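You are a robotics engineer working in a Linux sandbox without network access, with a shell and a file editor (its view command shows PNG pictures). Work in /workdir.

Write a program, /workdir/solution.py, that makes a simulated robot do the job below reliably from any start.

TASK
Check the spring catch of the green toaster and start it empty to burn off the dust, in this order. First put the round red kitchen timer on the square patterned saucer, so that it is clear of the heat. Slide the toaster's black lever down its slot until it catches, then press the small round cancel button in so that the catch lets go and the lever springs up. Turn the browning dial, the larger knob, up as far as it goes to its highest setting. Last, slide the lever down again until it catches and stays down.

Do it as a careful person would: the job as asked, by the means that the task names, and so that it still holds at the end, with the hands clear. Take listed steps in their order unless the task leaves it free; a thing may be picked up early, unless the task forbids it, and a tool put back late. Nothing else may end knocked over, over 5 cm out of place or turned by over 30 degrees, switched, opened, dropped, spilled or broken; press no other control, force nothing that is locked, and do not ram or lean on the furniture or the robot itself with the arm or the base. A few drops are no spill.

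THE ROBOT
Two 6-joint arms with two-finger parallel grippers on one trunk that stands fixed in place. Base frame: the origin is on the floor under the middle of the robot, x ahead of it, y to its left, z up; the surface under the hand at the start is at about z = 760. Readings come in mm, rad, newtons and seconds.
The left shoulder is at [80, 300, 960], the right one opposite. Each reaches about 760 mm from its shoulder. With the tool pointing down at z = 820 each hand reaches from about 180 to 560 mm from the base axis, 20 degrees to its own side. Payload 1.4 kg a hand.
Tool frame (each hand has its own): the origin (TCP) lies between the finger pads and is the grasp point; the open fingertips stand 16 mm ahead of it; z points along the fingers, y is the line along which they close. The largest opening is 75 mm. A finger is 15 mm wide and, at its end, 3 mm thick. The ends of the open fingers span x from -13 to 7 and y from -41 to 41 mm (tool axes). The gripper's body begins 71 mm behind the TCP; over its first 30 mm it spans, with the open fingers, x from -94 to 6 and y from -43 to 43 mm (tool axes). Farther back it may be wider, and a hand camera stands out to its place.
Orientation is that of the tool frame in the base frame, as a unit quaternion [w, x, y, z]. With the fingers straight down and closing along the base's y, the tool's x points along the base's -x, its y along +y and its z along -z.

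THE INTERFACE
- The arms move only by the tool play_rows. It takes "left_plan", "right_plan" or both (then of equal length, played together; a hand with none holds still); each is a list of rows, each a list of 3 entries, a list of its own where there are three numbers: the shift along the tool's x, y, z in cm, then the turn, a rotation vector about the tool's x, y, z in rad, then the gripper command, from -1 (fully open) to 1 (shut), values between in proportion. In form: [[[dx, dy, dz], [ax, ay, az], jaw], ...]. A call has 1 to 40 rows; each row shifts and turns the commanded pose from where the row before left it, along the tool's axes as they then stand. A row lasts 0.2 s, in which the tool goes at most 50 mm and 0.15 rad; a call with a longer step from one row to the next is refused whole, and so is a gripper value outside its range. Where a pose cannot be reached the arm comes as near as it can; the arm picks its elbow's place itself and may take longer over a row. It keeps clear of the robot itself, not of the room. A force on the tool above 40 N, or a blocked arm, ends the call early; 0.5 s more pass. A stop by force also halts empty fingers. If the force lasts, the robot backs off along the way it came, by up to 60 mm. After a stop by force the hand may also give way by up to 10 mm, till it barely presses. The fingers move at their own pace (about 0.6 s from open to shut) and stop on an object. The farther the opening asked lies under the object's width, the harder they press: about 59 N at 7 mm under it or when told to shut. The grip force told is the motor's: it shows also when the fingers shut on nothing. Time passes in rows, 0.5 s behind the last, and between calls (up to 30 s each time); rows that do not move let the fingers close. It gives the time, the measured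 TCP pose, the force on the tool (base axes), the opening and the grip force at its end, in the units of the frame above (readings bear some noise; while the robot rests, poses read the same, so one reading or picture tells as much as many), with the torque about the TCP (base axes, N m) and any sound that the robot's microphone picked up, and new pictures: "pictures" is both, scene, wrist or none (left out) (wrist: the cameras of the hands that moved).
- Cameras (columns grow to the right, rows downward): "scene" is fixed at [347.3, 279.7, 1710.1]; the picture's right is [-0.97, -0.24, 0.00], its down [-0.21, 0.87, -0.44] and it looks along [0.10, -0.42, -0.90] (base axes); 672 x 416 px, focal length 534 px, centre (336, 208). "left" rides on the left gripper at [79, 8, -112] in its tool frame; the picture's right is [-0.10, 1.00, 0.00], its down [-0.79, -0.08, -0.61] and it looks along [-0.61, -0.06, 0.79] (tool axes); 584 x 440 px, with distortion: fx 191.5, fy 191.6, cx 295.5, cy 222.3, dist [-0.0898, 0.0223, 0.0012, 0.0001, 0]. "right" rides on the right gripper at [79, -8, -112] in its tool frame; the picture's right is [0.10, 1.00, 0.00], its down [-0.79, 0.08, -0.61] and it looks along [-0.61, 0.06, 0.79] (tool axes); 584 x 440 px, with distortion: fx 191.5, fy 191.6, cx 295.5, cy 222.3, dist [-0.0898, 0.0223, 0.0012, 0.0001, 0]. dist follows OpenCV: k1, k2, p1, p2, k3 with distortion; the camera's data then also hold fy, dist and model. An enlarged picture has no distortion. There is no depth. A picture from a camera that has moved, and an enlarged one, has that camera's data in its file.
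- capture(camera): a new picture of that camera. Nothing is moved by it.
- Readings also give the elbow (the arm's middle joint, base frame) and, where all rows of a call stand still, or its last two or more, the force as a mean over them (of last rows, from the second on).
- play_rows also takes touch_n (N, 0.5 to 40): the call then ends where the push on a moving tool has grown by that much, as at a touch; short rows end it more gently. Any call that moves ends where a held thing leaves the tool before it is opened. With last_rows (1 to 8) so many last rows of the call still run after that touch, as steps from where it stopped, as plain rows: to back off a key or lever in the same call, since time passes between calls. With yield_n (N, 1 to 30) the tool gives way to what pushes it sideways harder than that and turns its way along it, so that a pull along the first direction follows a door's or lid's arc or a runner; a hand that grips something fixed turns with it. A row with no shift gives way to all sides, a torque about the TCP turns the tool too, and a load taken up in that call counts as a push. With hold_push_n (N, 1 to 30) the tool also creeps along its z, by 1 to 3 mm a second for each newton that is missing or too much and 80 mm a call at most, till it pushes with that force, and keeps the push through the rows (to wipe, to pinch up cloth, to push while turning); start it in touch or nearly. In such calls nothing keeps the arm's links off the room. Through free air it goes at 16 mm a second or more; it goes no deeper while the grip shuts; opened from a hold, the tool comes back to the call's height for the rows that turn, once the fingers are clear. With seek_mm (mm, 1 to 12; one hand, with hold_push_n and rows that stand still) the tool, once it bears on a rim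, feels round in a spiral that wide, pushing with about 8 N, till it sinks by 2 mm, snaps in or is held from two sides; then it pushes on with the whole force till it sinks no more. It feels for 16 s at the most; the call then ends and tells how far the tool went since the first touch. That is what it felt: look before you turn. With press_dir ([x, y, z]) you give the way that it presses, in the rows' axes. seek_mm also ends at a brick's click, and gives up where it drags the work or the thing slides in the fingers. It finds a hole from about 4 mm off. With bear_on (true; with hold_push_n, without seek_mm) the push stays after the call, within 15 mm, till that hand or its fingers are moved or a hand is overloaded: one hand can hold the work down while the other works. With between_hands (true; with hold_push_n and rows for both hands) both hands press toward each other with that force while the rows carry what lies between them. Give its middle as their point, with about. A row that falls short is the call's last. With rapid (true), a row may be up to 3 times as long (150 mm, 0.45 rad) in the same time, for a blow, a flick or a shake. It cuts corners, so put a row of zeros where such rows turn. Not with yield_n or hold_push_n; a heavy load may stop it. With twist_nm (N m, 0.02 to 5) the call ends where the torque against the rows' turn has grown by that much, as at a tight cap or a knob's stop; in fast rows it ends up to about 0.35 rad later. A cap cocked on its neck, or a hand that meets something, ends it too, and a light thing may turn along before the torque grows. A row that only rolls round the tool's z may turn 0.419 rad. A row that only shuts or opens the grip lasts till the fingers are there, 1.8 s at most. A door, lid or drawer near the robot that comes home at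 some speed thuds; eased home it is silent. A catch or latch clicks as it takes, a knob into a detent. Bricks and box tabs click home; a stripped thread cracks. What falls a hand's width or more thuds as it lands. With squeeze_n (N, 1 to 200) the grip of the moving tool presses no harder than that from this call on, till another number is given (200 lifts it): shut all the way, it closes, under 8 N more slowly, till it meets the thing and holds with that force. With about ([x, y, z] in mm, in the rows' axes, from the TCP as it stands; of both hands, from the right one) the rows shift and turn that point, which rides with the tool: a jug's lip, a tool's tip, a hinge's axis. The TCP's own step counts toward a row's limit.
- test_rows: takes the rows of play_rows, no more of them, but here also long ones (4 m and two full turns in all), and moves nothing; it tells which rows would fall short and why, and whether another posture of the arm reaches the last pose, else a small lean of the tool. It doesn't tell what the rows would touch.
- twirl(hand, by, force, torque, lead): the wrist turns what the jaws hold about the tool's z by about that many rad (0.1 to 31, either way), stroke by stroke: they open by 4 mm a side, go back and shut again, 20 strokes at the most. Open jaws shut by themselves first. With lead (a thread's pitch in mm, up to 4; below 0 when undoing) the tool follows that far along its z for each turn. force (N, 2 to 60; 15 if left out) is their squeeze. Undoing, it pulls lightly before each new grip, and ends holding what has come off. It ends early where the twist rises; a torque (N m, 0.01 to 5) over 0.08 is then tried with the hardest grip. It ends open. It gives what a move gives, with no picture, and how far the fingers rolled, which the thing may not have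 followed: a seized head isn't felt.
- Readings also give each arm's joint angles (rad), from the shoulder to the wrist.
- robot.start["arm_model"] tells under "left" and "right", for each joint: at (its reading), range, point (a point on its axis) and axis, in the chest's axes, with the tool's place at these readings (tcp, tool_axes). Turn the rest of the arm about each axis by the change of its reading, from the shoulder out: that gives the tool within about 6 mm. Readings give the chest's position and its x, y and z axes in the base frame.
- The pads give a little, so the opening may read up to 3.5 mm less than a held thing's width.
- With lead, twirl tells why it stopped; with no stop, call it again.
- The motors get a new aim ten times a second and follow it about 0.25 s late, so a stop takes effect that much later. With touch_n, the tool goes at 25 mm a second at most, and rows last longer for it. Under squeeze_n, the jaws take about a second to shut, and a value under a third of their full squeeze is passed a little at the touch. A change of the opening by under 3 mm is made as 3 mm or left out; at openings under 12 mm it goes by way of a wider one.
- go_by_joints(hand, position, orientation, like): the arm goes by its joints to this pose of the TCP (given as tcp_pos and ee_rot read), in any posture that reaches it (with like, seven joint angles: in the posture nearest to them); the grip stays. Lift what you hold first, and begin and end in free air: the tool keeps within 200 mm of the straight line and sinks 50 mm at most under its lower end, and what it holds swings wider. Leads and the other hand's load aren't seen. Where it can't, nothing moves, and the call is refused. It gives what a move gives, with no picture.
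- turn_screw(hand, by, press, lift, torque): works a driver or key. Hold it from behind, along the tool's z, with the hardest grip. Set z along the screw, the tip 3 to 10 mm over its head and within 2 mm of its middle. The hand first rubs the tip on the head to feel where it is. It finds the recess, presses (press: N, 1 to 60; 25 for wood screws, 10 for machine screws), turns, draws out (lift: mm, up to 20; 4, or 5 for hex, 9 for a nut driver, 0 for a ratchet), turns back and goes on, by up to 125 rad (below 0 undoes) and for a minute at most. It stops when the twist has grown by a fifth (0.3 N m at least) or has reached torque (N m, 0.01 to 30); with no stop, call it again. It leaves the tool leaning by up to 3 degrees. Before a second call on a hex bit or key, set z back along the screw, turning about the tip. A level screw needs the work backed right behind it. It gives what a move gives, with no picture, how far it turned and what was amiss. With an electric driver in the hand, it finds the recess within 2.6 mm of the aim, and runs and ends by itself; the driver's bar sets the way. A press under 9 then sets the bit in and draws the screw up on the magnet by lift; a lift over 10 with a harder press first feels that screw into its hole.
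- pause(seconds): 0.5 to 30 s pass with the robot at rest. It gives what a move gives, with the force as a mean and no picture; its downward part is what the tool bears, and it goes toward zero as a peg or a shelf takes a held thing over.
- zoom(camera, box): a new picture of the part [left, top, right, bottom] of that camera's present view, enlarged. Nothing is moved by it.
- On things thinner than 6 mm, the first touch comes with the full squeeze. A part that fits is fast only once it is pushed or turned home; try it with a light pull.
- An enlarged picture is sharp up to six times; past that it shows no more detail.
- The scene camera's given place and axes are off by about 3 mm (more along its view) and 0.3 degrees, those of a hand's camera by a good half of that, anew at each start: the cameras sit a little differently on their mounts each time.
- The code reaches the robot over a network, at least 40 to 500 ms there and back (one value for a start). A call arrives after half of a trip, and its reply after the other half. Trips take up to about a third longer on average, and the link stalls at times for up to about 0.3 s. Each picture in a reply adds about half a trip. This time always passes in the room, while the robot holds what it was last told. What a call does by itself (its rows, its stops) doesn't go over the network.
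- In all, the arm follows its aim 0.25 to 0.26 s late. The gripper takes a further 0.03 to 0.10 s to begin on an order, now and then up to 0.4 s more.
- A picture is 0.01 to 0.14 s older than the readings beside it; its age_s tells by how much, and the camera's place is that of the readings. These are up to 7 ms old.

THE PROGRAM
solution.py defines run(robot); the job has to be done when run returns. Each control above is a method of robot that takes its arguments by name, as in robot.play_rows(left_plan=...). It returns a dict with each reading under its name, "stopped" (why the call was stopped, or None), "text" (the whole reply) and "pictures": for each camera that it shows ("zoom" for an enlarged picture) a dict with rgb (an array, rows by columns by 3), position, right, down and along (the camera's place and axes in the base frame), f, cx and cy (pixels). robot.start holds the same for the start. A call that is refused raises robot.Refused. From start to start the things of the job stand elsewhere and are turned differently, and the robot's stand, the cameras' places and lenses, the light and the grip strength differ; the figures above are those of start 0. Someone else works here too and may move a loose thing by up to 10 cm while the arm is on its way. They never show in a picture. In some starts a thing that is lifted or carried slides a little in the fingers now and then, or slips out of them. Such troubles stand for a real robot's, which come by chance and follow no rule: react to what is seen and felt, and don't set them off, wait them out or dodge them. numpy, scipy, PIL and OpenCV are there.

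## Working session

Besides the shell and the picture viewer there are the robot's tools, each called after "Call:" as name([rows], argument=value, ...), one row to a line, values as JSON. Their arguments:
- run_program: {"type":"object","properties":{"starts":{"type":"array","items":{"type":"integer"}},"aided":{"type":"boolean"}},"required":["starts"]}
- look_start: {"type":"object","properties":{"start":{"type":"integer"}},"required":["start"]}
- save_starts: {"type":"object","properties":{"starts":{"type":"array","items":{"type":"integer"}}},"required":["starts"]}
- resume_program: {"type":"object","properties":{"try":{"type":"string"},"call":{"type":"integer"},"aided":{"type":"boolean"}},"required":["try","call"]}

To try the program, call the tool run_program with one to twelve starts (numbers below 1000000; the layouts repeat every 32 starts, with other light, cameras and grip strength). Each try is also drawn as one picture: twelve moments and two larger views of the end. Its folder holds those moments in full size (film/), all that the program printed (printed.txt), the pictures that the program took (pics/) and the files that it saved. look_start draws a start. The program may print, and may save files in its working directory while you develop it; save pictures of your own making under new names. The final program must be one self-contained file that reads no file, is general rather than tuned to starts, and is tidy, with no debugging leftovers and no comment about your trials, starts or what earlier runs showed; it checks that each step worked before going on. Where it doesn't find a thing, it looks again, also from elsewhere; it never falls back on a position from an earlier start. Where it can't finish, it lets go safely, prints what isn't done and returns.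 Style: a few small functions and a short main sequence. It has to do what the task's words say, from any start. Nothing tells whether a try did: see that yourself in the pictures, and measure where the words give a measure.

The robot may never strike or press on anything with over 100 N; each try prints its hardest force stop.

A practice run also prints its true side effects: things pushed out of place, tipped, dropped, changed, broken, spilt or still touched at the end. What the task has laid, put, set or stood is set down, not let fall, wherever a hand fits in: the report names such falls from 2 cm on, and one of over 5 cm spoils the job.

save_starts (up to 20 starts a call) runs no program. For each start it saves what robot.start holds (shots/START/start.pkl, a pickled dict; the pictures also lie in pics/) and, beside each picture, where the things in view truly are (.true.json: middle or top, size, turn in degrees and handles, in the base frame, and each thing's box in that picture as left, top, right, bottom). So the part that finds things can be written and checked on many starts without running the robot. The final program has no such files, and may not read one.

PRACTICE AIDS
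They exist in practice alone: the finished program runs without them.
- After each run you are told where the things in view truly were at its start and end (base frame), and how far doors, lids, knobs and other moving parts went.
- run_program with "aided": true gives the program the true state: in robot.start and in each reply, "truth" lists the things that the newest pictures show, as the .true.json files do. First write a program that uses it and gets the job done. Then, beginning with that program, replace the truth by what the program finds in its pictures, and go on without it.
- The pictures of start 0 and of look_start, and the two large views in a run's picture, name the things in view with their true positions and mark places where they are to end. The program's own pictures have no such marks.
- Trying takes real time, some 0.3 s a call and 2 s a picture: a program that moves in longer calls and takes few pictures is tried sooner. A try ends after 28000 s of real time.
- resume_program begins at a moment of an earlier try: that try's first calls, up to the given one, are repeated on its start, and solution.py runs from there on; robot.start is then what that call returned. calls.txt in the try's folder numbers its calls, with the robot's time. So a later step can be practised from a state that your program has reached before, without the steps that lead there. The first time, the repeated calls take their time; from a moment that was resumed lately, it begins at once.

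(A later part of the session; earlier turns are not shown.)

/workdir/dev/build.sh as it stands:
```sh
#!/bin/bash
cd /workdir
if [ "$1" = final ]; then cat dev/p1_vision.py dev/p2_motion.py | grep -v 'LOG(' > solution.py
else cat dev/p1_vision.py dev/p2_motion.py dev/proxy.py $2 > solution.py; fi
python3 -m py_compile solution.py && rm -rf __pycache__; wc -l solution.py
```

Call:
run_program(starts=[151,152,153,154,155,156,157,158,159], aided=true)

```text
start 151: the program ran to its end; ended at 222 s after 203 calls; force stops 0; side effects: none; picture: runs/031_start151/film.png
truly, at the start (base frame, mm): kitchen timer middle [593.0, -80.0, 967.0], turned 91.0 degrees; square patterned saucer middle [470.0, 100.0, 768.0], turned 5.0 degrees; toaster lever middle [661.0, -80.0, 886.0], slid to -0.0 (shut 0.0, open 76.0); toaster cancel button middle [555.0, -50.0, 798.0], slid to -0.0 (shut 0.0, open 2.0); toaster browning dial middle [552.0, -110.0, 798.0], turned to 100.0 degrees (shut 0.0, open 250.0); red napkin middle [470.0, 350.0, 760.0], its own corners [[580.0, 240.0, 760.0], [580.0, 460.0, 760.0], [360.0, 460.0, 760.0], [360.0, 240.0, 760.0]], 100% lying open; green napkin middle [471.0, -551.0, 762.0], its own corners [[524.0, -605.0, 760.0], [525.0, -604.0, 761.0], [524.0, -603.0, 761.0], [521.0, -605.0, 762.0]], 26% lying open; dial middle [592.0, -81.0, 997.0], turned to 0.0 degrees (shut 0.0, open 355.0); toaster middle [692.0, -80.0, 855.0], turned -90.0 degrees; water jug middle [708.0, -523.0, 840.0], turned -70.0 degrees; pot of thyme middle [770.0, 340.0, 896.0], turned 77.0 degrees; table fork middle [481.0, -700.0, 761.0], turned 0.0 degrees
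truly, at the end (base frame, mm): kitchen timer middle [475.0, 97.0, 781.0], turned 98.0 degrees; square patterned saucer middle [470.0, 100.0, 768.0], turned 5.0 degrees; toaster lever middle [661.0, -79.0, 811.0], slid to 75.4 (shut 0.0, open 76.0); toaster cancel button middle [555.0, -49.0, 798.0], slid to -0.0 (shut 0.0, open 2.0); toaster browning dial middle [551.0, -109.0, 798.0], turned to 250.0 degrees (shut 0.0, open 250.0); red napkin middle [470.0, 350.0, 760.0], its own corners [[580.0, 240.0, 760.0], [580.0, 460.0, 760.0], [360.0, 460.0, 760.0], [360.0, 240.0, 760.0]], 100% lying open; dial middle [475.0, 97.0, 812.0], turned to 0.0 degrees (shut 0.0, open 355.0); green napkin middle [471.0, -551.0, 762.0], its own corners [[524.0, -605.0, 760.0], [525.0, -604.0, 761.0], [524.0, -603.0, 761.0], [521.0, -605.0, 762.0]], 26% lying open; water jug middle [708.0, -523.0, 840.0], turned -70.0 degrees; toaster middle [692.0, -80.0, 855.0], turned -90.0 degrees; pot of thyme middle [770.0, 340.0, 896.0], turned 77.0 degrees; table fork middle [481.0, -700.0, 761.0], turned 0.0 degrees
truly, parts that move: toaster lever slides from 0 (shut) to 76 (open) mm: -0 at the start, -0 to 75.8 on the way, 75.4 at the end; toaster cancel button slides from 0 (shut) to 2 (open) mm: -0 at the start, -0 to 0.7 on the way, -0 at the end; toaster browning dial turns from 0 (shut) to 250 (open) degrees: 100 at the start, 100 to 250 on the way, 250 at the end; dial turns from 0 (shut) to 355 (open) degrees: 0 at the start, 0 to 0 on the way, 0 at the end

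start 152: the program ran to its end; ended at 175 s after 160 calls; force stops 0; side effects: none; picture: runs/031_start152/film.png
truly, at the start (base frame, mm): kitchen timer middle [593.0, -130.0, 967.0], turned 91.0 degrees; square patterned saucer middle [504.0, 80.0, 768.0], turned -34.0 degrees; toaster lever middle [661.0, -130.0, 886.0], slid to -0.0 (shut 0.0, open 76.0); toaster cancel button middle [555.0, -100.0, 798.0], slid to -0.0 (shut 0.0, open 2.0); toaster browning dial middle [552.0, -160.0, 798.0], turned to 100.0 degrees (shut 0.0, open 250.0); red napkin middle [470.0, 300.0, 760.0], its own corners [[580.0, 190.0, 760.0], [580.0, 410.0, 760.0], [360.0, 410.0, 760.0], [360.0, 190.0, 760.0]], 100% lying open; dial middle [592.0, -131.0, 997.0], turned to 0.0 degrees (shut 0.0, open 355.0); green napkin middle [471.0, -601.0, 762.0], its own corners [[524.0, -655.0, 760.0], [525.0, -654.0, 761.0], [524.0, -653.0, 761.0], [521.0, -655.0, 762.0]], 26% lying open; toaster middle [692.0, -130.0, 855.0], turned -90.0 degrees; pot of thyme middle [770.0, 290.0, 896.0], turned 77.0 degrees; water jug middle [708.0, -573.0, 840.0], turned -70.0 degrees
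truly, at the end (base frame, mm): kitchen timer middle [509.0, 79.0, 781.0], turned 102.0 degrees; square patterned saucer middle [504.0, 80.0, 768.0], turned -34.0 degrees; toaster lever middle [661.0, -130.0, 811.0], slid to 75.4 (shut 0.0, open 76.0); toaster cancel button middle [555.0, -99.0, 798.0], slid to -0.0 (shut 0.0, open 2.0); toaster browning dial middle [551.0, -159.0, 798.0], turned to 250.0 degrees (shut 0.0, open 250.0); red napkin middle [470.0, 300.0, 760.0], its own corners [[580.0, 190.0, 760.0], [580.0, 410.0, 760.0], [360.0, 410.0, 760.0], [360.0, 190.0, 760.0]], 100% lying open; dial middle [509.0, 79.0, 812.0], turned to 0.1 degrees (shut 0.0, open 355.0); green napkin middle [471.0, -601.0, 762.0], its own corners [[524.0, -655.0, 760.0], [525.0, -654.0, 761.0], [524.0, -653.0, 761.0], [521.0, -655.0, 762.0]], 26% lying open; toaster middle [692.0, -130.0, 855.0], turned -90.0 degrees; pot of thyme middle [770.0, 290.0, 896.0], turned 77.0 degrees; water jug middle [708.0, -573.0, 840.0], turned -70.0 degrees
truly, parts that move: toaster lever slides from 0 (shut) to 76 (open) mm: -0 at the start, -0 to 75.7 on the way, 75.4 at the end; toaster cancel button slides from 0 (shut) to 2 (open) mm: -0 at the start, -0 to 0.9 on the way, -0 at the end; toaster browning dial turns from 0 (shut) to 250 (open) degrees: 100 at the start, 100 to 250 on the way, 250 at the end; dial turns from 0 (shut) to 355 (open) degrees: 0 at the start, 0 to 0.1 on the way, 0.1 at the end

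start 153: the program ran to its end; ended at 201 s after 185 calls; force stops 0; side effects: none; picture: runs/031_start153/film.png
truly, at the start (base frame, mm): kitchen timer middle [593.0, -80.0, 967.0], turned 91.0 degrees; square patterned saucer middle [590.0, 145.0, 768.0], turned -87.0 degrees; toaster lever middle [661.0, -80.0, 886.0], slid to -0.0 (shut 0.0, open 76.0); toaster cancel button middle [555.0, -50.0, 798.0], slid to -0.0 (shut 0.0, open 2.0); toaster browning dial middle [552.0, -110.0, 798.0], turned to 100.0 degrees (shut 0.0, open 250.0); red napkin middle [470.0, 350.0, 760.0], its own corners [[580.0, 240.0, 760.0], [580.0, 460.0, 760.0], [360.0, 460.0, 760.0], [360.0, 240.0, 760.0]], 100% lying open; green napkin middle [471.0, -551.0, 762.0], its own corners [[524.0, -605.0, 760.0], [525.0, -604.0, 761.0], [524.0, -603.0, 761.0], [521.0, -605.0, 762.0]], 26% lying open; dial middle [592.0, -81.0, 997.0], turned to 0.0 degrees (shut 0.0, open 355.0); toaster middle [692.0, -80.0, 855.0], turned -90.0 degrees; water jug middle [708.0, -523.0, 840.0], turned -70.0 degrees; pot of thyme middle [770.0, 340.0, 896.0], turned 77.0 degrees; table fork middle [481.0, -700.0, 761.0], turned 0.0 degrees
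truly, at the end (base frame, mm): kitchen timer middle [596.0, 140.0, 781.0], turned 121.0 degrees; square patterned saucer middle [590.0, 145.0, 768.0], turned -87.0 degrees; toaster lever middle [661.0, -80.0, 811.0], slid to 75.4 (shut 0.0, open 76.0); toaster cancel button middle [555.0, -49.0, 798.0], slid to -0.0 (shut 0.0, open 2.0); toaster browning dial middle [551.0, -109.0, 798.0], turned to 250.0 degrees (shut 0.0, open 250.0); red napkin middle [470.0, 350.0, 760.0], its own corners [[580.0, 240.0, 760.0], [580.0, 460.0, 760.0], [360.0, 460.0, 760.0], [360.0, 240.0, 760.0]], 100% lying open; dial middle [596.0, 140.0, 812.0], turned to 0.1 degrees (shut 0.0, open 355.0); green napkin middle [471.0, -551.0, 762.0], its own corners [[524.0, -605.0, 760.0], [525.0, -604.0, 761.0], [524.0, -603.0, 761.0], [521.0, -605.0, 762.0]], 26% lying open; water jug middle [708.0, -523.0, 840.0], turned -70.0 degrees; toaster middle [692.0, -80.0, 855.0], turned -90.0 degrees; pot of thyme middle [770.0, 340.0, 896.0], turned 77.0 degrees; table fork middle [481.0, -700.0, 761.0], turned 0.0 degrees
truly, parts that move: toaster lever slides from 0 (shut) to 76 (open) mm: -0 at the start, -0 to 75.8 on the way, 75.4 at the end; toaster cancel button slides from 0 (shut) to 2 (open) mm: -0 at the start, -0 to 0.4 on the way, -0 at the end; toaster browning dial turns from 0 (shut) to 250 (open) degrees: 100 at the start, 100 to 250 on the way, 250 at the end; dial turns from 0 (shut) to 355 (open) degrees: 0 at the start, 0 to 0.1 on the way, 0.1 at the end

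start 154: the program ran to its end; ended at 252 s after 184 calls; force stops 0; side effects: none; picture: runs/031_start154/film.png
truly, at the start (base frame, mm): kitchen timer middle [593.0, -130.0, 967.0], turned 91.0 degrees; square patterned saucer middle [592.0, 57.0, 768.0], turned 139.0 degrees; toaster lever middle [661.0, -130.0, 886.0], slid to -0.0 (shut 0.0, open 76.0); toaster cancel button middle [555.0, -100.0, 798.0], slid to -0.0 (shut 0.0, open 2.0); toaster browning dial middle [552.0, -160.0, 798.0], turned to 100.0 degrees (shut 0.0, open 250.0); red napkin middle [470.0, 300.0, 760.0], its own corners [[580.0, 190.0, 760.0], [580.0, 410.0, 760.0], [360.0, 410.0, 760.0], [360.0, 190.0, 760.0]], 100% lying open; dial middle [592.0, -131.0, 997.0], turned to 0.0 degrees (shut 0.0, open 355.0); green napkin middle [471.0, -601.0, 762.0], its own corners [[524.0, -655.0, 760.0], [525.0, -654.0, 761.0], [524.0, -653.0, 761.0], [521.0, -655.0, 762.0]], 26% lying open; toaster middle [692.0, -130.0, 855.0], turned -90.0 degrees; pot of thyme middle [770.0, 290.0, 896.0], turned 77.0 degrees; water jug middle [708.0, -573.0, 840.0], turned -70.0 degrees
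truly, at the end (base frame, mm): kitchen timer middle [600.0, 58.0, 781.0], turned 108.0 degrees; square patterned saucer middle [592.0, 57.0, 768.0], turned 139.0 degrees; toaster lever middle [661.0, -130.0, 811.0], slid to 75.4 (shut 0.0, open 76.0); toaster cancel button middle [555.0, -99.0, 798.0], slid to -0.0 (shut 0.0, open 2.0); toaster browning dial middle [551.0, -159.0, 798.0], turned to 250.0 degrees (shut 0.0, open 250.0); red napkin middle [470.0, 300.0, 760.0], its own corners [[580.0, 190.0, 760.0], [580.0, 410.0, 760.0], [360.0, 410.0, 760.0], [360.0, 190.0, 760.0]], 100% lying open; dial middle [600.0, 58.0, 812.0], turned to 0.0 degrees (shut 0.0, open 355.0); green napkin middle [471.0, -601.0, 762.0], its own corners [[524.0, -655.0, 760.0], [525.0, -654.0, 761.0], [524.0, -653.0, 761.0], [521.0, -655.0, 762.0]], 26% lying open; toaster middle [692.0, -130.0, 855.0], turned -90.0 degrees; pot of thyme middle [770.0, 290.0, 896.0], turned 77.0 degrees; water jug middle [708.0, -573.0, 840.0], turned -70.0 degrees
truly, parts that move: toaster lever slides from 0 (shut) to 76 (open) mm: -0 at the start, -0 to 76 on the way, 75.4 at the end; toaster cancel button slides from 0 (shut) to 2 (open) mm: -0 at the start, -0 to 1.1 on the way, -0 at the end; toaster browning dial turns from 0 (shut) to 250 (open) degrees: 100 at the start, 100 to 250 on the way, 250 at the end; dial turns from 0 (shut) to 355 (open) degrees: 0 at the start, 0 to 0 on the way, 0 at the end

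start 155: the program ran to its end; ended at 193 s after 172 calls; force stops 1, the hardest at 40 N; side effects: none; picture: runs/031_start155/film.png
truly, at the start (base frame, mm): kitchen timer middle [593.0, -130.0, 967.0], turned 91.0 degrees; square patterned saucer middle [664.0, 90.0, 768.0], turned -100.0 degrees; toaster lever middle [661.0, -130.0, 886.0], slid to -0.0 (shut 0.0, open 76.0); toaster cancel button middle [555.0, -100.0, 798.0], slid to -0.0 (shut 0.0, open 2.0); toaster browning dial middle [552.0, -160.0, 798.0], turned to 100.0 degrees (shut 0.0, open 250.0); red napkin middle [470.0, 300.0, 760.0], its own corners [[580.0, 190.0, 760.0], [580.0, 410.0, 760.0], [360.0, 410.0, 760.0], [360.0, 190.0, 760.0]], 100% lying open; dial middle [592.0, -131.0, 997.0], turned to 0.0 degrees (shut 0.0, open 355.0); green napkin middle [471.0, -601.0, 762.0], its own corners [[524.0, -655.0, 760.0], [525.0, -654.0, 761.0], [524.0, -653.0, 761.0], [521.0, -655.0, 762.0]], 26% lying open; toaster middle [692.0, -130.0, 855.0], turned -90.0 degrees; pot of thyme middle [770.0, 290.0, 896.0], turned 77.0 degrees; water jug middle [708.0, -573.0, 840.0], turned -70.0 degrees
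truly, at the end (base frame, mm): kitchen timer middle [665.0, 89.0, 781.0], turned 113.0 degrees; square patterned saucer middle [664.0, 90.0, 768.0], turned -100.0 degrees; toaster lever middle [661.0, -129.0, 811.0], slid to 75.4 (shut 0.0, open 76.0); toaster cancel button middle [555.0, -99.0, 798.0], slid to -0.0 (shut 0.0, open 2.0); toaster browning dial middle [551.0, -159.0, 798.0], turned to 250.0 degrees (shut 0.0, open 250.0); red napkin middle [470.0, 300.0, 760.0], its own corners [[580.0, 190.0, 760.0], [580.0, 410.0, 760.0], [360.0, 410.0, 760.0], [360.0, 190.0, 760.0]], 100% lying open; green napkin middle [471.0, -601.0, 762.0], its own corners [[524.0, -655.0, 760.0], [525.0, -654.0, 761.0], [524.0, -653.0, 761.0], [521.0, -655.0, 762.0]], 26% lying open; toaster middle [692.0, -130.0, 855.0], turned -90.0 degrees; dial middle [665.0, 89.0, 812.0], turned to 0.0 degrees (shut 0.0, open 355.0); pot of thyme middle [770.0, 290.0, 896.0], turned 77.0 degrees; water jug middle [708.0, -573.0, 840.0], turned -70.0 degrees
truly, parts that move: toaster lever slides from 0 (shut) to 76 (open) mm: -0 at the start, -0 to 75.6 on the way, 75.4 at the end; toaster cancel button slides from 0 (shut) to 2 (open) mm: -0 at the start, -0 to 1.5 on the way, -0 at the end; toaster browning dial turns from 0 (shut) to 250 (open) degrees: 100 at the start, 99.9 to 250 on the way, 250 at the end; dial turns from 0 (shut) to 355 (open) degrees: 0 at the start, 0 to 0 on the way, 0 at the end

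start 156: the program ran to its end; ended at 223 s after 172 calls; force stops 0; side effects: none; picture: runs/031_start156/film.png
truly, at the start (base frame, mm): kitchen timer middle [593.0, -130.0, 967.0], turned 91.0 degrees; square patterned saucer middle [574.0, 61.0, 768.0], turned 116.0 degrees; toaster lever middle [661.0, -130.0, 886.0], slid to -0.0 (shut 0.0, open 76.0); toaster cancel button middle [555.0, -100.0, 798.0], slid to -0.0 (shut 0.0, open 2.0); toaster browning dial middle [552.0, -160.0, 798.0], turned to 100.0 degrees (shut 0.0, open 250.0); red napkin middle [470.0, 300.0, 760.0], its own corners [[580.0, 190.0, 760.0], [580.0, 410.0, 760.0], [360.0, 410.0, 760.0], [360.0, 190.0, 760.0]], 100% lying open; dial middle [592.0, -131.0, 997.0], turned to 0.0 degrees (shut 0.0, open 355.0); green napkin middle [471.0, -601.0, 762.0], its own corners [[524.0, -655.0, 760.0], [525.0, -654.0, 761.0], [524.0, -653.0, 761.0], [521.0, -655.0, 762.0]], 26% lying open; toaster middle [692.0, -130.0, 855.0], turned -90.0 degrees; pot of thyme middle [770.0, 290.0, 896.0], turned 77.0 degrees; water jug middle [708.0, -573.0, 840.0], turned -70.0 degrees
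truly, at the end (base frame, mm): kitchen timer middle [573.0, 62.0, 781.0], turned 103.0 degrees; square patterned saucer middle [574.0, 61.0, 768.0], turned 116.0 degrees; toaster lever middle [661.0, -129.0, 811.0], slid to 75.4 (shut 0.0, open 76.0); toaster cancel button middle [555.0, -99.0, 798.0], slid to -0.0 (shut 0.0, open 2.0); toaster browning dial middle [551.0, -159.0, 798.0], turned to 250.0 degrees (shut 0.0, open 250.0); red napkin middle [470.0, 300.0, 760.0], its own corners [[580.0, 190.0, 760.0], [580.0, 410.0, 760.0], [360.0, 410.0, 760.0], [360.0, 190.0, 760.0]], 100% lying open; dial middle [573.0, 62.0, 812.0], turned to 0.0 degrees (shut 0.0, open 355.0); green napkin middle [471.0, -601.0, 762.0], its own corners [[524.0, -655.0, 760.0], [525.0, -654.0, 761.0], [524.0, -653.0, 761.0], [521.0, -655.0, 762.0]], 26% lying open; toaster middle [692.0, -130.0, 855.0], turned -90.0 degrees; pot of thyme middle [770.0, 290.0, 896.0], turned 77.0 degrees; water jug middle [708.0, -573.0, 840.0], turned -70.0 degrees
truly, parts that move: toaster lever slides from 0 (shut) to 76 (open) mm: -0 at the start, -0 to 76 on the way, 75.4 at the end; toaster cancel button slides from 0 (shut) to 2 (open) mm: -0 at the start, -0 to 0.7 on the way, -0 at the end; toaster browning dial turns from 0 (shut) to 250 (open) degrees: 100 at the start, 100 to 250 on the way, 250 at the end; dial turns from 0 (shut) to 355 (open) degrees: 0 at the start, 0 to 0 on the way, 0 at the end

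start 157: the program ran to its end; ended at 198 s after 173 calls; force stops 0; side effects: none; picture: runs/031_start157/film.png
truly, at the start (base frame, mm): kitchen timer middle [593.0, -130.0, 967.0], turned 91.0 degrees; square patterned saucer middle [493.0, 74.0, 768.0], turned -78.0 degrees; toaster lever middle [661.0, -130.0, 886.0], slid to -0.0 (shut 0.0, open 76.0); toaster cancel button middle [555.0, -100.0, 798.0], slid to -0.0 (shut 0.0, open 2.0); toaster browning dial middle [552.0, -160.0, 798.0], turned to 100.0 degrees (shut 0.0, open 250.0); red napkin middle [470.0, 300.0, 760.0], its own corners [[580.0, 190.0, 760.0], [580.0, 410.0, 760.0], [360.0, 410.0, 760.0], [360.0, 190.0, 760.0]], 100% lying open; dial middle [592.0, -131.0, 997.0], turned to 0.0 degrees (shut 0.0, open 355.0); green napkin middle [471.0, -601.0, 762.0], its own corners [[524.0, -655.0, 760.0], [525.0, -654.0, 761.0], [524.0, -653.0, 761.0], [521.0, -655.0, 762.0]], 26% lying open; toaster middle [692.0, -130.0, 855.0], turned -90.0 degrees; pot of thyme middle [770.0, 290.0, 896.0], turned 77.0 degrees; water jug middle [708.0, -573.0, 840.0], turned -70.0 degrees
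truly, at the end (base frame, mm): kitchen timer middle [492.0, 73.0, 781.0], turned 103.0 degrees; square patterned saucer middle [493.0, 74.0, 768.0], turned -78.0 degrees; toaster lever middle [661.0, -129.0, 811.0], slid to 75.4 (shut 0.0, open 76.0); toaster cancel button middle [555.0, -98.0, 798.0], slid to -0.0 (shut 0.0, open 2.0); toaster browning dial middle [551.0, -158.0, 798.0], turned to 250.0 degrees (shut 0.0, open 250.0); red napkin middle [470.0, 300.0, 760.0], its own corners [[580.0, 190.0, 760.0], [580.0, 410.0, 760.0], [360.0, 410.0, 760.0], [360.0, 190.0, 760.0]], 100% lying open; dial middle [492.0, 73.0, 812.0], turned to 0.0 degrees (shut 0.0, open 355.0); green napkin middle [471.0, -601.0, 762.0], its own corners [[524.0, -655.0, 760.0], [525.0, -654.0, 761.0], [524.0, -653.0, 761.0], [521.0, -655.0, 762.0]], 26% lying open; toaster middle [692.0, -129.0, 855.0], turned -90.0 degrees; pot of thyme middle [770.0, 290.0, 896.0], turned 77.0 degrees; water jug middle [708.0, -573.0, 840.0], turned -70.0 degrees
truly, parts that move: toaster lever slides from 0 (shut) to 76 (open) mm: -0 at the start, -0 to 76 on the way, 75.4 at the end; toaster cancel button slides from 0 (shut) to 2 (open) mm: -0 at the start, -0 to 1.1 on the way, -0 at the end; toaster browning dial turns from 0 (shut) to 250 (open) degrees: 100 at the start, 100 to 250 on the way, 250 at the end; dial turns from 0 (shut) to 355 (open) degrees: 0 at the start, 0 to 0 on the way, 0 at the end

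start 158: the program ran to its end; ended at 199 s after 174 calls; force stops 0; side effects: none; picture: runs/031_start158/film.png
truly, at the start (base frame, mm): kitchen timer middle [593.0, -80.0, 967.0], turned 91.0 degrees; square patterned saucer middle [604.0, 138.0, 768.0], turned 51.0 degrees; toaster lever middle [661.0, -80.0, 886.0], slid to -0.0 (shut 0.0, open 76.0); toaster cancel button middle [555.0, -50.0, 798.0], slid to -0.0 (shut 0.0, open 2.0); toaster browning dial middle [552.0, -110.0, 798.0], turned to 100.0 degrees (shut 0.0, open 250.0); red napkin middle [470.0, 350.0, 760.0], its own corners [[580.0, 240.0, 760.0], [580.0, 460.0, 760.0], [360.0, 460.0, 760.0], [360.0, 240.0, 760.0]], 100% lying open; green napkin middle [471.0, -551.0, 762.0], its own corners [[524.0, -605.0, 760.0], [525.0, -604.0, 761.0], [524.0, -603.0, 761.0], [521.0, -605.0, 762.0]], 26% lying open; dial middle [592.0, -81.0, 997.0], turned to 0.0 degrees (shut 0.0, open 355.0); toaster middle [692.0, -80.0, 855.0], turned -90.0 degrees; water jug middle [708.0, -523.0, 840.0], turned -70.0 degrees; pot of thyme middle [770.0, 340.0, 896.0], turned 77.0 degrees; table fork middle [481.0, -700.0, 761.0], turned 0.0 degrees
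truly, at the end (base frame, mm): kitchen timer middle [608.0, 139.0, 781.0], turned 107.0 degrees; square patterned saucer middle [604.0, 138.0, 768.0], turned 51.0 degrees; toaster lever middle [661.0, -80.0, 811.0], slid to 75.4 (shut 0.0, open 76.0); toaster cancel button middle [555.0, -50.0, 798.0], slid to -0.0 (shut 0.0, open 2.0); toaster browning dial middle [551.0, -110.0, 798.0], turned to 250.0 degrees (shut 0.0, open 250.0); red napkin middle [470.0, 350.0, 760.0], its own corners [[580.0, 240.0, 760.0], [580.0, 460.0, 760.0], [360.0, 460.0, 760.0], [360.0, 240.0, 760.0]], 100% lying open; dial middle [608.0, 139.0, 812.0], turned to 0.1 degrees (shut 0.0, open 355.0); green napkin middle [471.0, -551.0, 762.0], its own corners [[524.0, -605.0, 760.0], [525.0, -604.0, 761.0], [524.0, -603.0, 761.0], [521.0, -605.0, 762.0]], 26% lying open; pot of thyme middle [770.0, 340.0, 896.0], turned 77.0 degrees; toaster middle [692.0, -80.0, 855.0], turned -90.0 degrees; water jug middle [708.0, -523.0, 840.0], turned -70.0 degrees; table fork middle [481.0, -700.0, 761.0], turned 0.0 degrees
truly, parts that move: toaster lever slides from 0 (shut) to 76 (open) mm: -0 at the start, -0 to 75.9 on the way, 75.4 at the end; toaster cancel button slides from 0 (shut) to 2 (open) mm: -0 at the start, -0 to 0.6 on the way, -0 at the end; toaster browning dial turns from 0 (shut) to 250 (open) degrees: 100 at the start, 100 to 250 on the way, 250 at the end; dial turns from 0 (shut) to 355 (open) degrees: 0 at the start, 0 to 0.1 on the way, 0.1 at the end

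start 159: the program ran to its end; ended at 207 s after 180 calls; force stops 0; side effects: none; picture: runs/031_start159/film.png
truly, at the start (base frame, mm): kitchen timer middle [593.0, -130.0, 967.0], turned 91.0 degrees; square patterned saucer middle [593.0, 116.0, 768.0], turned -179.0 degrees; toaster lever middle [661.0, -130.0, 886.0], slid to -0.0 (shut 0.0, open 76.0); toaster cancel button middle [555.0, -100.0, 798.0], slid to -0.0 (shut 0.0, open 2.0); toaster browning dial middle [552.0, -160.0, 798.0], turned to 100.0 degrees (shut 0.0, open 250.0); red napkin middle [470.0, 300.0, 760.0], its own corners [[580.0, 190.0, 760.0], [580.0, 410.0, 760.0], [360.0, 410.0, 760.0], [360.0, 190.0, 760.0]], 100% lying open; dial middle [592.0, -131.0, 997.0], turned to 0.0 degrees (shut 0.0, open 355.0); green napkin middle [471.0, -601.0, 762.0], its own corners [[524.0, -655.0, 760.0], [525.0, -654.0, 761.0], [524.0, -653.0, 761.0], [521.0, -655.0, 762.0]], 26% lying open; toaster middle [692.0, -130.0, 855.0], turned -90.0 degrees; pot of thyme middle [770.0, 290.0, 896.0], turned 77.0 degrees; water jug middle [708.0, -573.0, 840.0], turned -70.0 degrees
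truly, at the end (base frame, mm): kitchen timer middle [595.0, 115.0, 781.0], turned 112.0 degrees; square patterned saucer middle [593.0, 116.0, 768.0], turned -180.0 degrees; toaster lever middle [661.0, -130.0, 811.0], slid to 75.4 (shut 0.0, open 76.0); toaster cancel button middle [555.0, -99.0, 798.0], slid to -0.0 (shut 0.0, open 2.0); toaster browning dial middle [551.0, -159.0, 798.0], turned to 250.0 degrees (shut 0.0, open 250.0); red napkin middle [470.0, 300.0, 760.0], its own corners [[580.0, 190.0, 760.0], [580.0, 410.0, 760.0], [360.0, 410.0, 760.0], [360.0, 190.0, 760.0]], 100% lying open; dial middle [595.0, 115.0, 812.0], turned to 0.1 degrees (shut 0.0, open 355.0); green napkin middle [471.0, -601.0, 762.0], its own corners [[524.0, -655.0, 760.0], [525.0, -654.0, 761.0], [524.0, -653.0, 761.0], [521.0, -655.0, 762.0]], 26% lying open; toaster middle [692.0, -130.0, 855.0], turned -90.0 degrees; pot of thyme middle [770.0, 290.0, 896.0], turned 77.0 degrees; water jug middle [708.0, -573.0, 840.0], turned -70.0 degrees
truly, parts that move: toaster lever slides from 0 (shut) to 76 (open) mm: -0 at the start, -0 to 75.9 on the way, 75.4 at the end; toaster cancel button slides from 0 (shut) to 2 (open) mm: -0 at the start, -0 to 0.8 on the way, -0 at the end; toaster browning dial turns from 0 (shut) to 250 (open) degrees: 100 at the start, 100 to 250 on the way, 250 at the end; dial turns from 0 (shut) to 355 (open) degrees: 0 at the start, 0 to 0.1 on the way, 0.1 at the end
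```

```bash
cd /workdir; python3 dev/an.py 031 2>&1 | cut -c1-230; grep -h -i 'stopped\|force' runs/031_start155/log.txt | grep -v 'stops so far' | cut -c1-300; grep -n 'stops so far: 1' runs/031_start155/log.txt | head -1 | cut -c1-400
```

```text
031_start151 pick 37 38 [(26, -1), (26, -1)] pl 38.0 tilt 6 e 42 | Fl 18 lag 77 btn [[-3.0, -0.1, -3.3]] mark [100, 140, 181, 221, 250] | min [96, 100, 97, 92, 100] 82 14 [0.87, 0.92, 0.73] left  
031_start152 pick 29 [(28, -1)] pl 31.0 tilt 7 e 42 | Fl 14 lag 41 btn [[-3.5, -0.8, -4.4]] mark [98, 139, 180, 221, 252] | min [97, 100, 98, 87, 100] 81 8 [0.77, 0.88, 0.85]   
031_start153 pick 38 [(26, 0)] pl 38.0 tilt 8 e 45 | Fl 16 lag 56 btn [[-2.9, -0.8, -4.1]] mark [98, 136, 178, 217, 254, 254] | min [97, 100, 98, 90, 100] 87 8 [0.81, 0.9, 0.84]   
031_start154 pick 30 [(29, 0)] pl 31.0 tilt 7 e 43 | Fl 10 lag 37 btn [[-4.0, -0.4, -4.4]] mark [96, 136, 175, 216, 252, 253] | min [100, 100, 98, 91, 100] 87 5 [0.86, 0.91, 0.83]   
031_start155 pick 26 [(29, 0)] pl 31.0 tilt 5 e 44 | Fl 15 lag 56 btn [[-3.0, -1.2, -3.3]] mark [98, 138, 179, 217, 252, 251] | min [96, 100, 98, 92, 100] 82 8 [0.81, 0.92, 0.98]   
031_start156 pick 26 [(28, -1)] pl 31.0 tilt 6 e 43 | Fl 11 lag 35 btn [[-4.4, -2.2, -4.5]] mark [99, 138, 180, 219, 251, 252] | min [85, 100, 96, 91, 100] 79 8 [0.85, 0.92, 0.78]   
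031_start157 pick 27 [(29, 0)] pl 31.0 tilt 5 e 45 | Fl 13 lag 41 btn [[-2.9, -0.7, -3.9]] mark [99, 137, 176, 216, 252, 252] | min [81, 100, 96, 91, 100] 84 5 [0.89, 0.88, 0.98]   
031_start158 pick 37 [(30, -1)] pl 37.0 tilt 5 e 46 | Fl 17 lag 63 btn [[-4.9, -0.2, -3.1]] mark [98, 137, 176, 217, 252, 253] | min [100, 100, 98, 92, 100] 82 11 [0.9, 0.87, 0.95]   
031_start159 pick 28 [(29, -2)] pl 31.0 tilt 6 e 43 | Fl 16 lag 62 btn [[-4.3, -0.6, -4.8]] mark [99, 137, 175, 214, 251, 251] | min [96, 96, 97, 91, 100] 83 5 [0.83, 0.98, 0.82]   
142:57 t64.8 r 1 [ 536.8 -123.9  860.3] F [-0.2  0.2  2.7] gap 33.6 e110 lev=74.5 stops so far: 1, the hardest at 40 N stopped in row 1 (right hand): the force on the tool passed its limit at 40 N (the readings are from after the stop); the commanded pose is now the measured one stopped in row 1 (right hand): the force on the tool passed its limit at 40 N (the readings are from after the stop); th
```

```bash
cd /workdir; dev/build.sh final; grep -n -i 'LOG\|proxy\|truth\|open(\|start [0-9]\|trial\|debug' solution.py; awk 'length>126' solution.py | wc -l; python3 - <<'E'
import ast,re,collections
src=open('solution.py').read(); t=ast.parse(src)
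names=collections.Counter(re.findall(r'[A-Za-z_]\w*',src))
defs=[n.name for n in ast.walk(t) if isinstance(n,(ast.FunctionDef,ast.ClassDef))]+[n.id for n in ast.walk(t) if isinstance(n,ast.Name) and isinstance(n.ctx,ast.Store)]+[n.attr for n in ast.walk(t) if isinstance(n,ast.Attribute) and isinstance(n.ctx,ast.Store)]
print('used once:',sorted({d for d in defs if names[d]==1}))
for f in ast.walk(t):
    if isinstance(f,ast.FunctionDef):
        st={n.id for n in ast.walk(f) if isinstance(n,ast.Name) and isinstance(n.ctx,ast.Store)}|{a.arg for a in f.args.args}
        ld={n.id for n in ast.walk(f) if isinstance(n,ast.Name) and isinstance(n.ctx,ast.Load)}
        if st-ld-{'_'}: print(f.name,'unused',st-ld)
print('longest',sorted(((f.end_lineno-f.lineno+1,f.name) for f in ast.walk(t) if isinstance(f,ast.FunctionDef)),reverse=True)[:5])
E
tail -25 solution.py
```

```text
621 solution.py
83:# `colour` weighs how the logarithms of red, green and blue inside it exceed those outside.
107:    """A picture as logarithms of its colours, which hardly depend on exposure, with its camera."""
110:        self.image = np.log(cv2.GaussianBlur(picture["rgb"].astype(np.float32), (0, 0), 1.0) + 8)
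0
used once: ['__call__', 'run']
longest [(23, 'turn_dial_up'), (23, 'fit'), (20, 'run'), (17, 'trace'), (17, 'latch_lever')]
        raise Unfinished("the dial did not reach its highest setting")


# ---------------------------------------------------------------- the job

def run(robot):
    hands = [Hand(robot, "right"), Hand(robot, "left")]
    controls = Controls(hands)
    steps = [("put the timer on the saucer", lambda: put_timer_on_saucer(hands)),
             ("try the catch", controls.latch_lever),
             ("press the cancel button", controls.press_cancel),
             ("turn the dial up", controls.turn_dial_up),
             ("start the toaster", controls.latch_lever),
             ("take the hands away", lambda: park(hands)),
             ("see that the timer is still on the saucer", lambda: put_timer_on_saucer(hands))]
    try:
        for hand in hands:
            hand.calibrate()
        while steps:
            steps[0][1]()
            steps.pop(0)
    except (Unfinished, robot.Refused) as reason:
        print(f"Stopped: {reason}. Not done:", ", ".join(name for name, _ in steps))
        with suppress(robot.Refused):
            park(hands)
```

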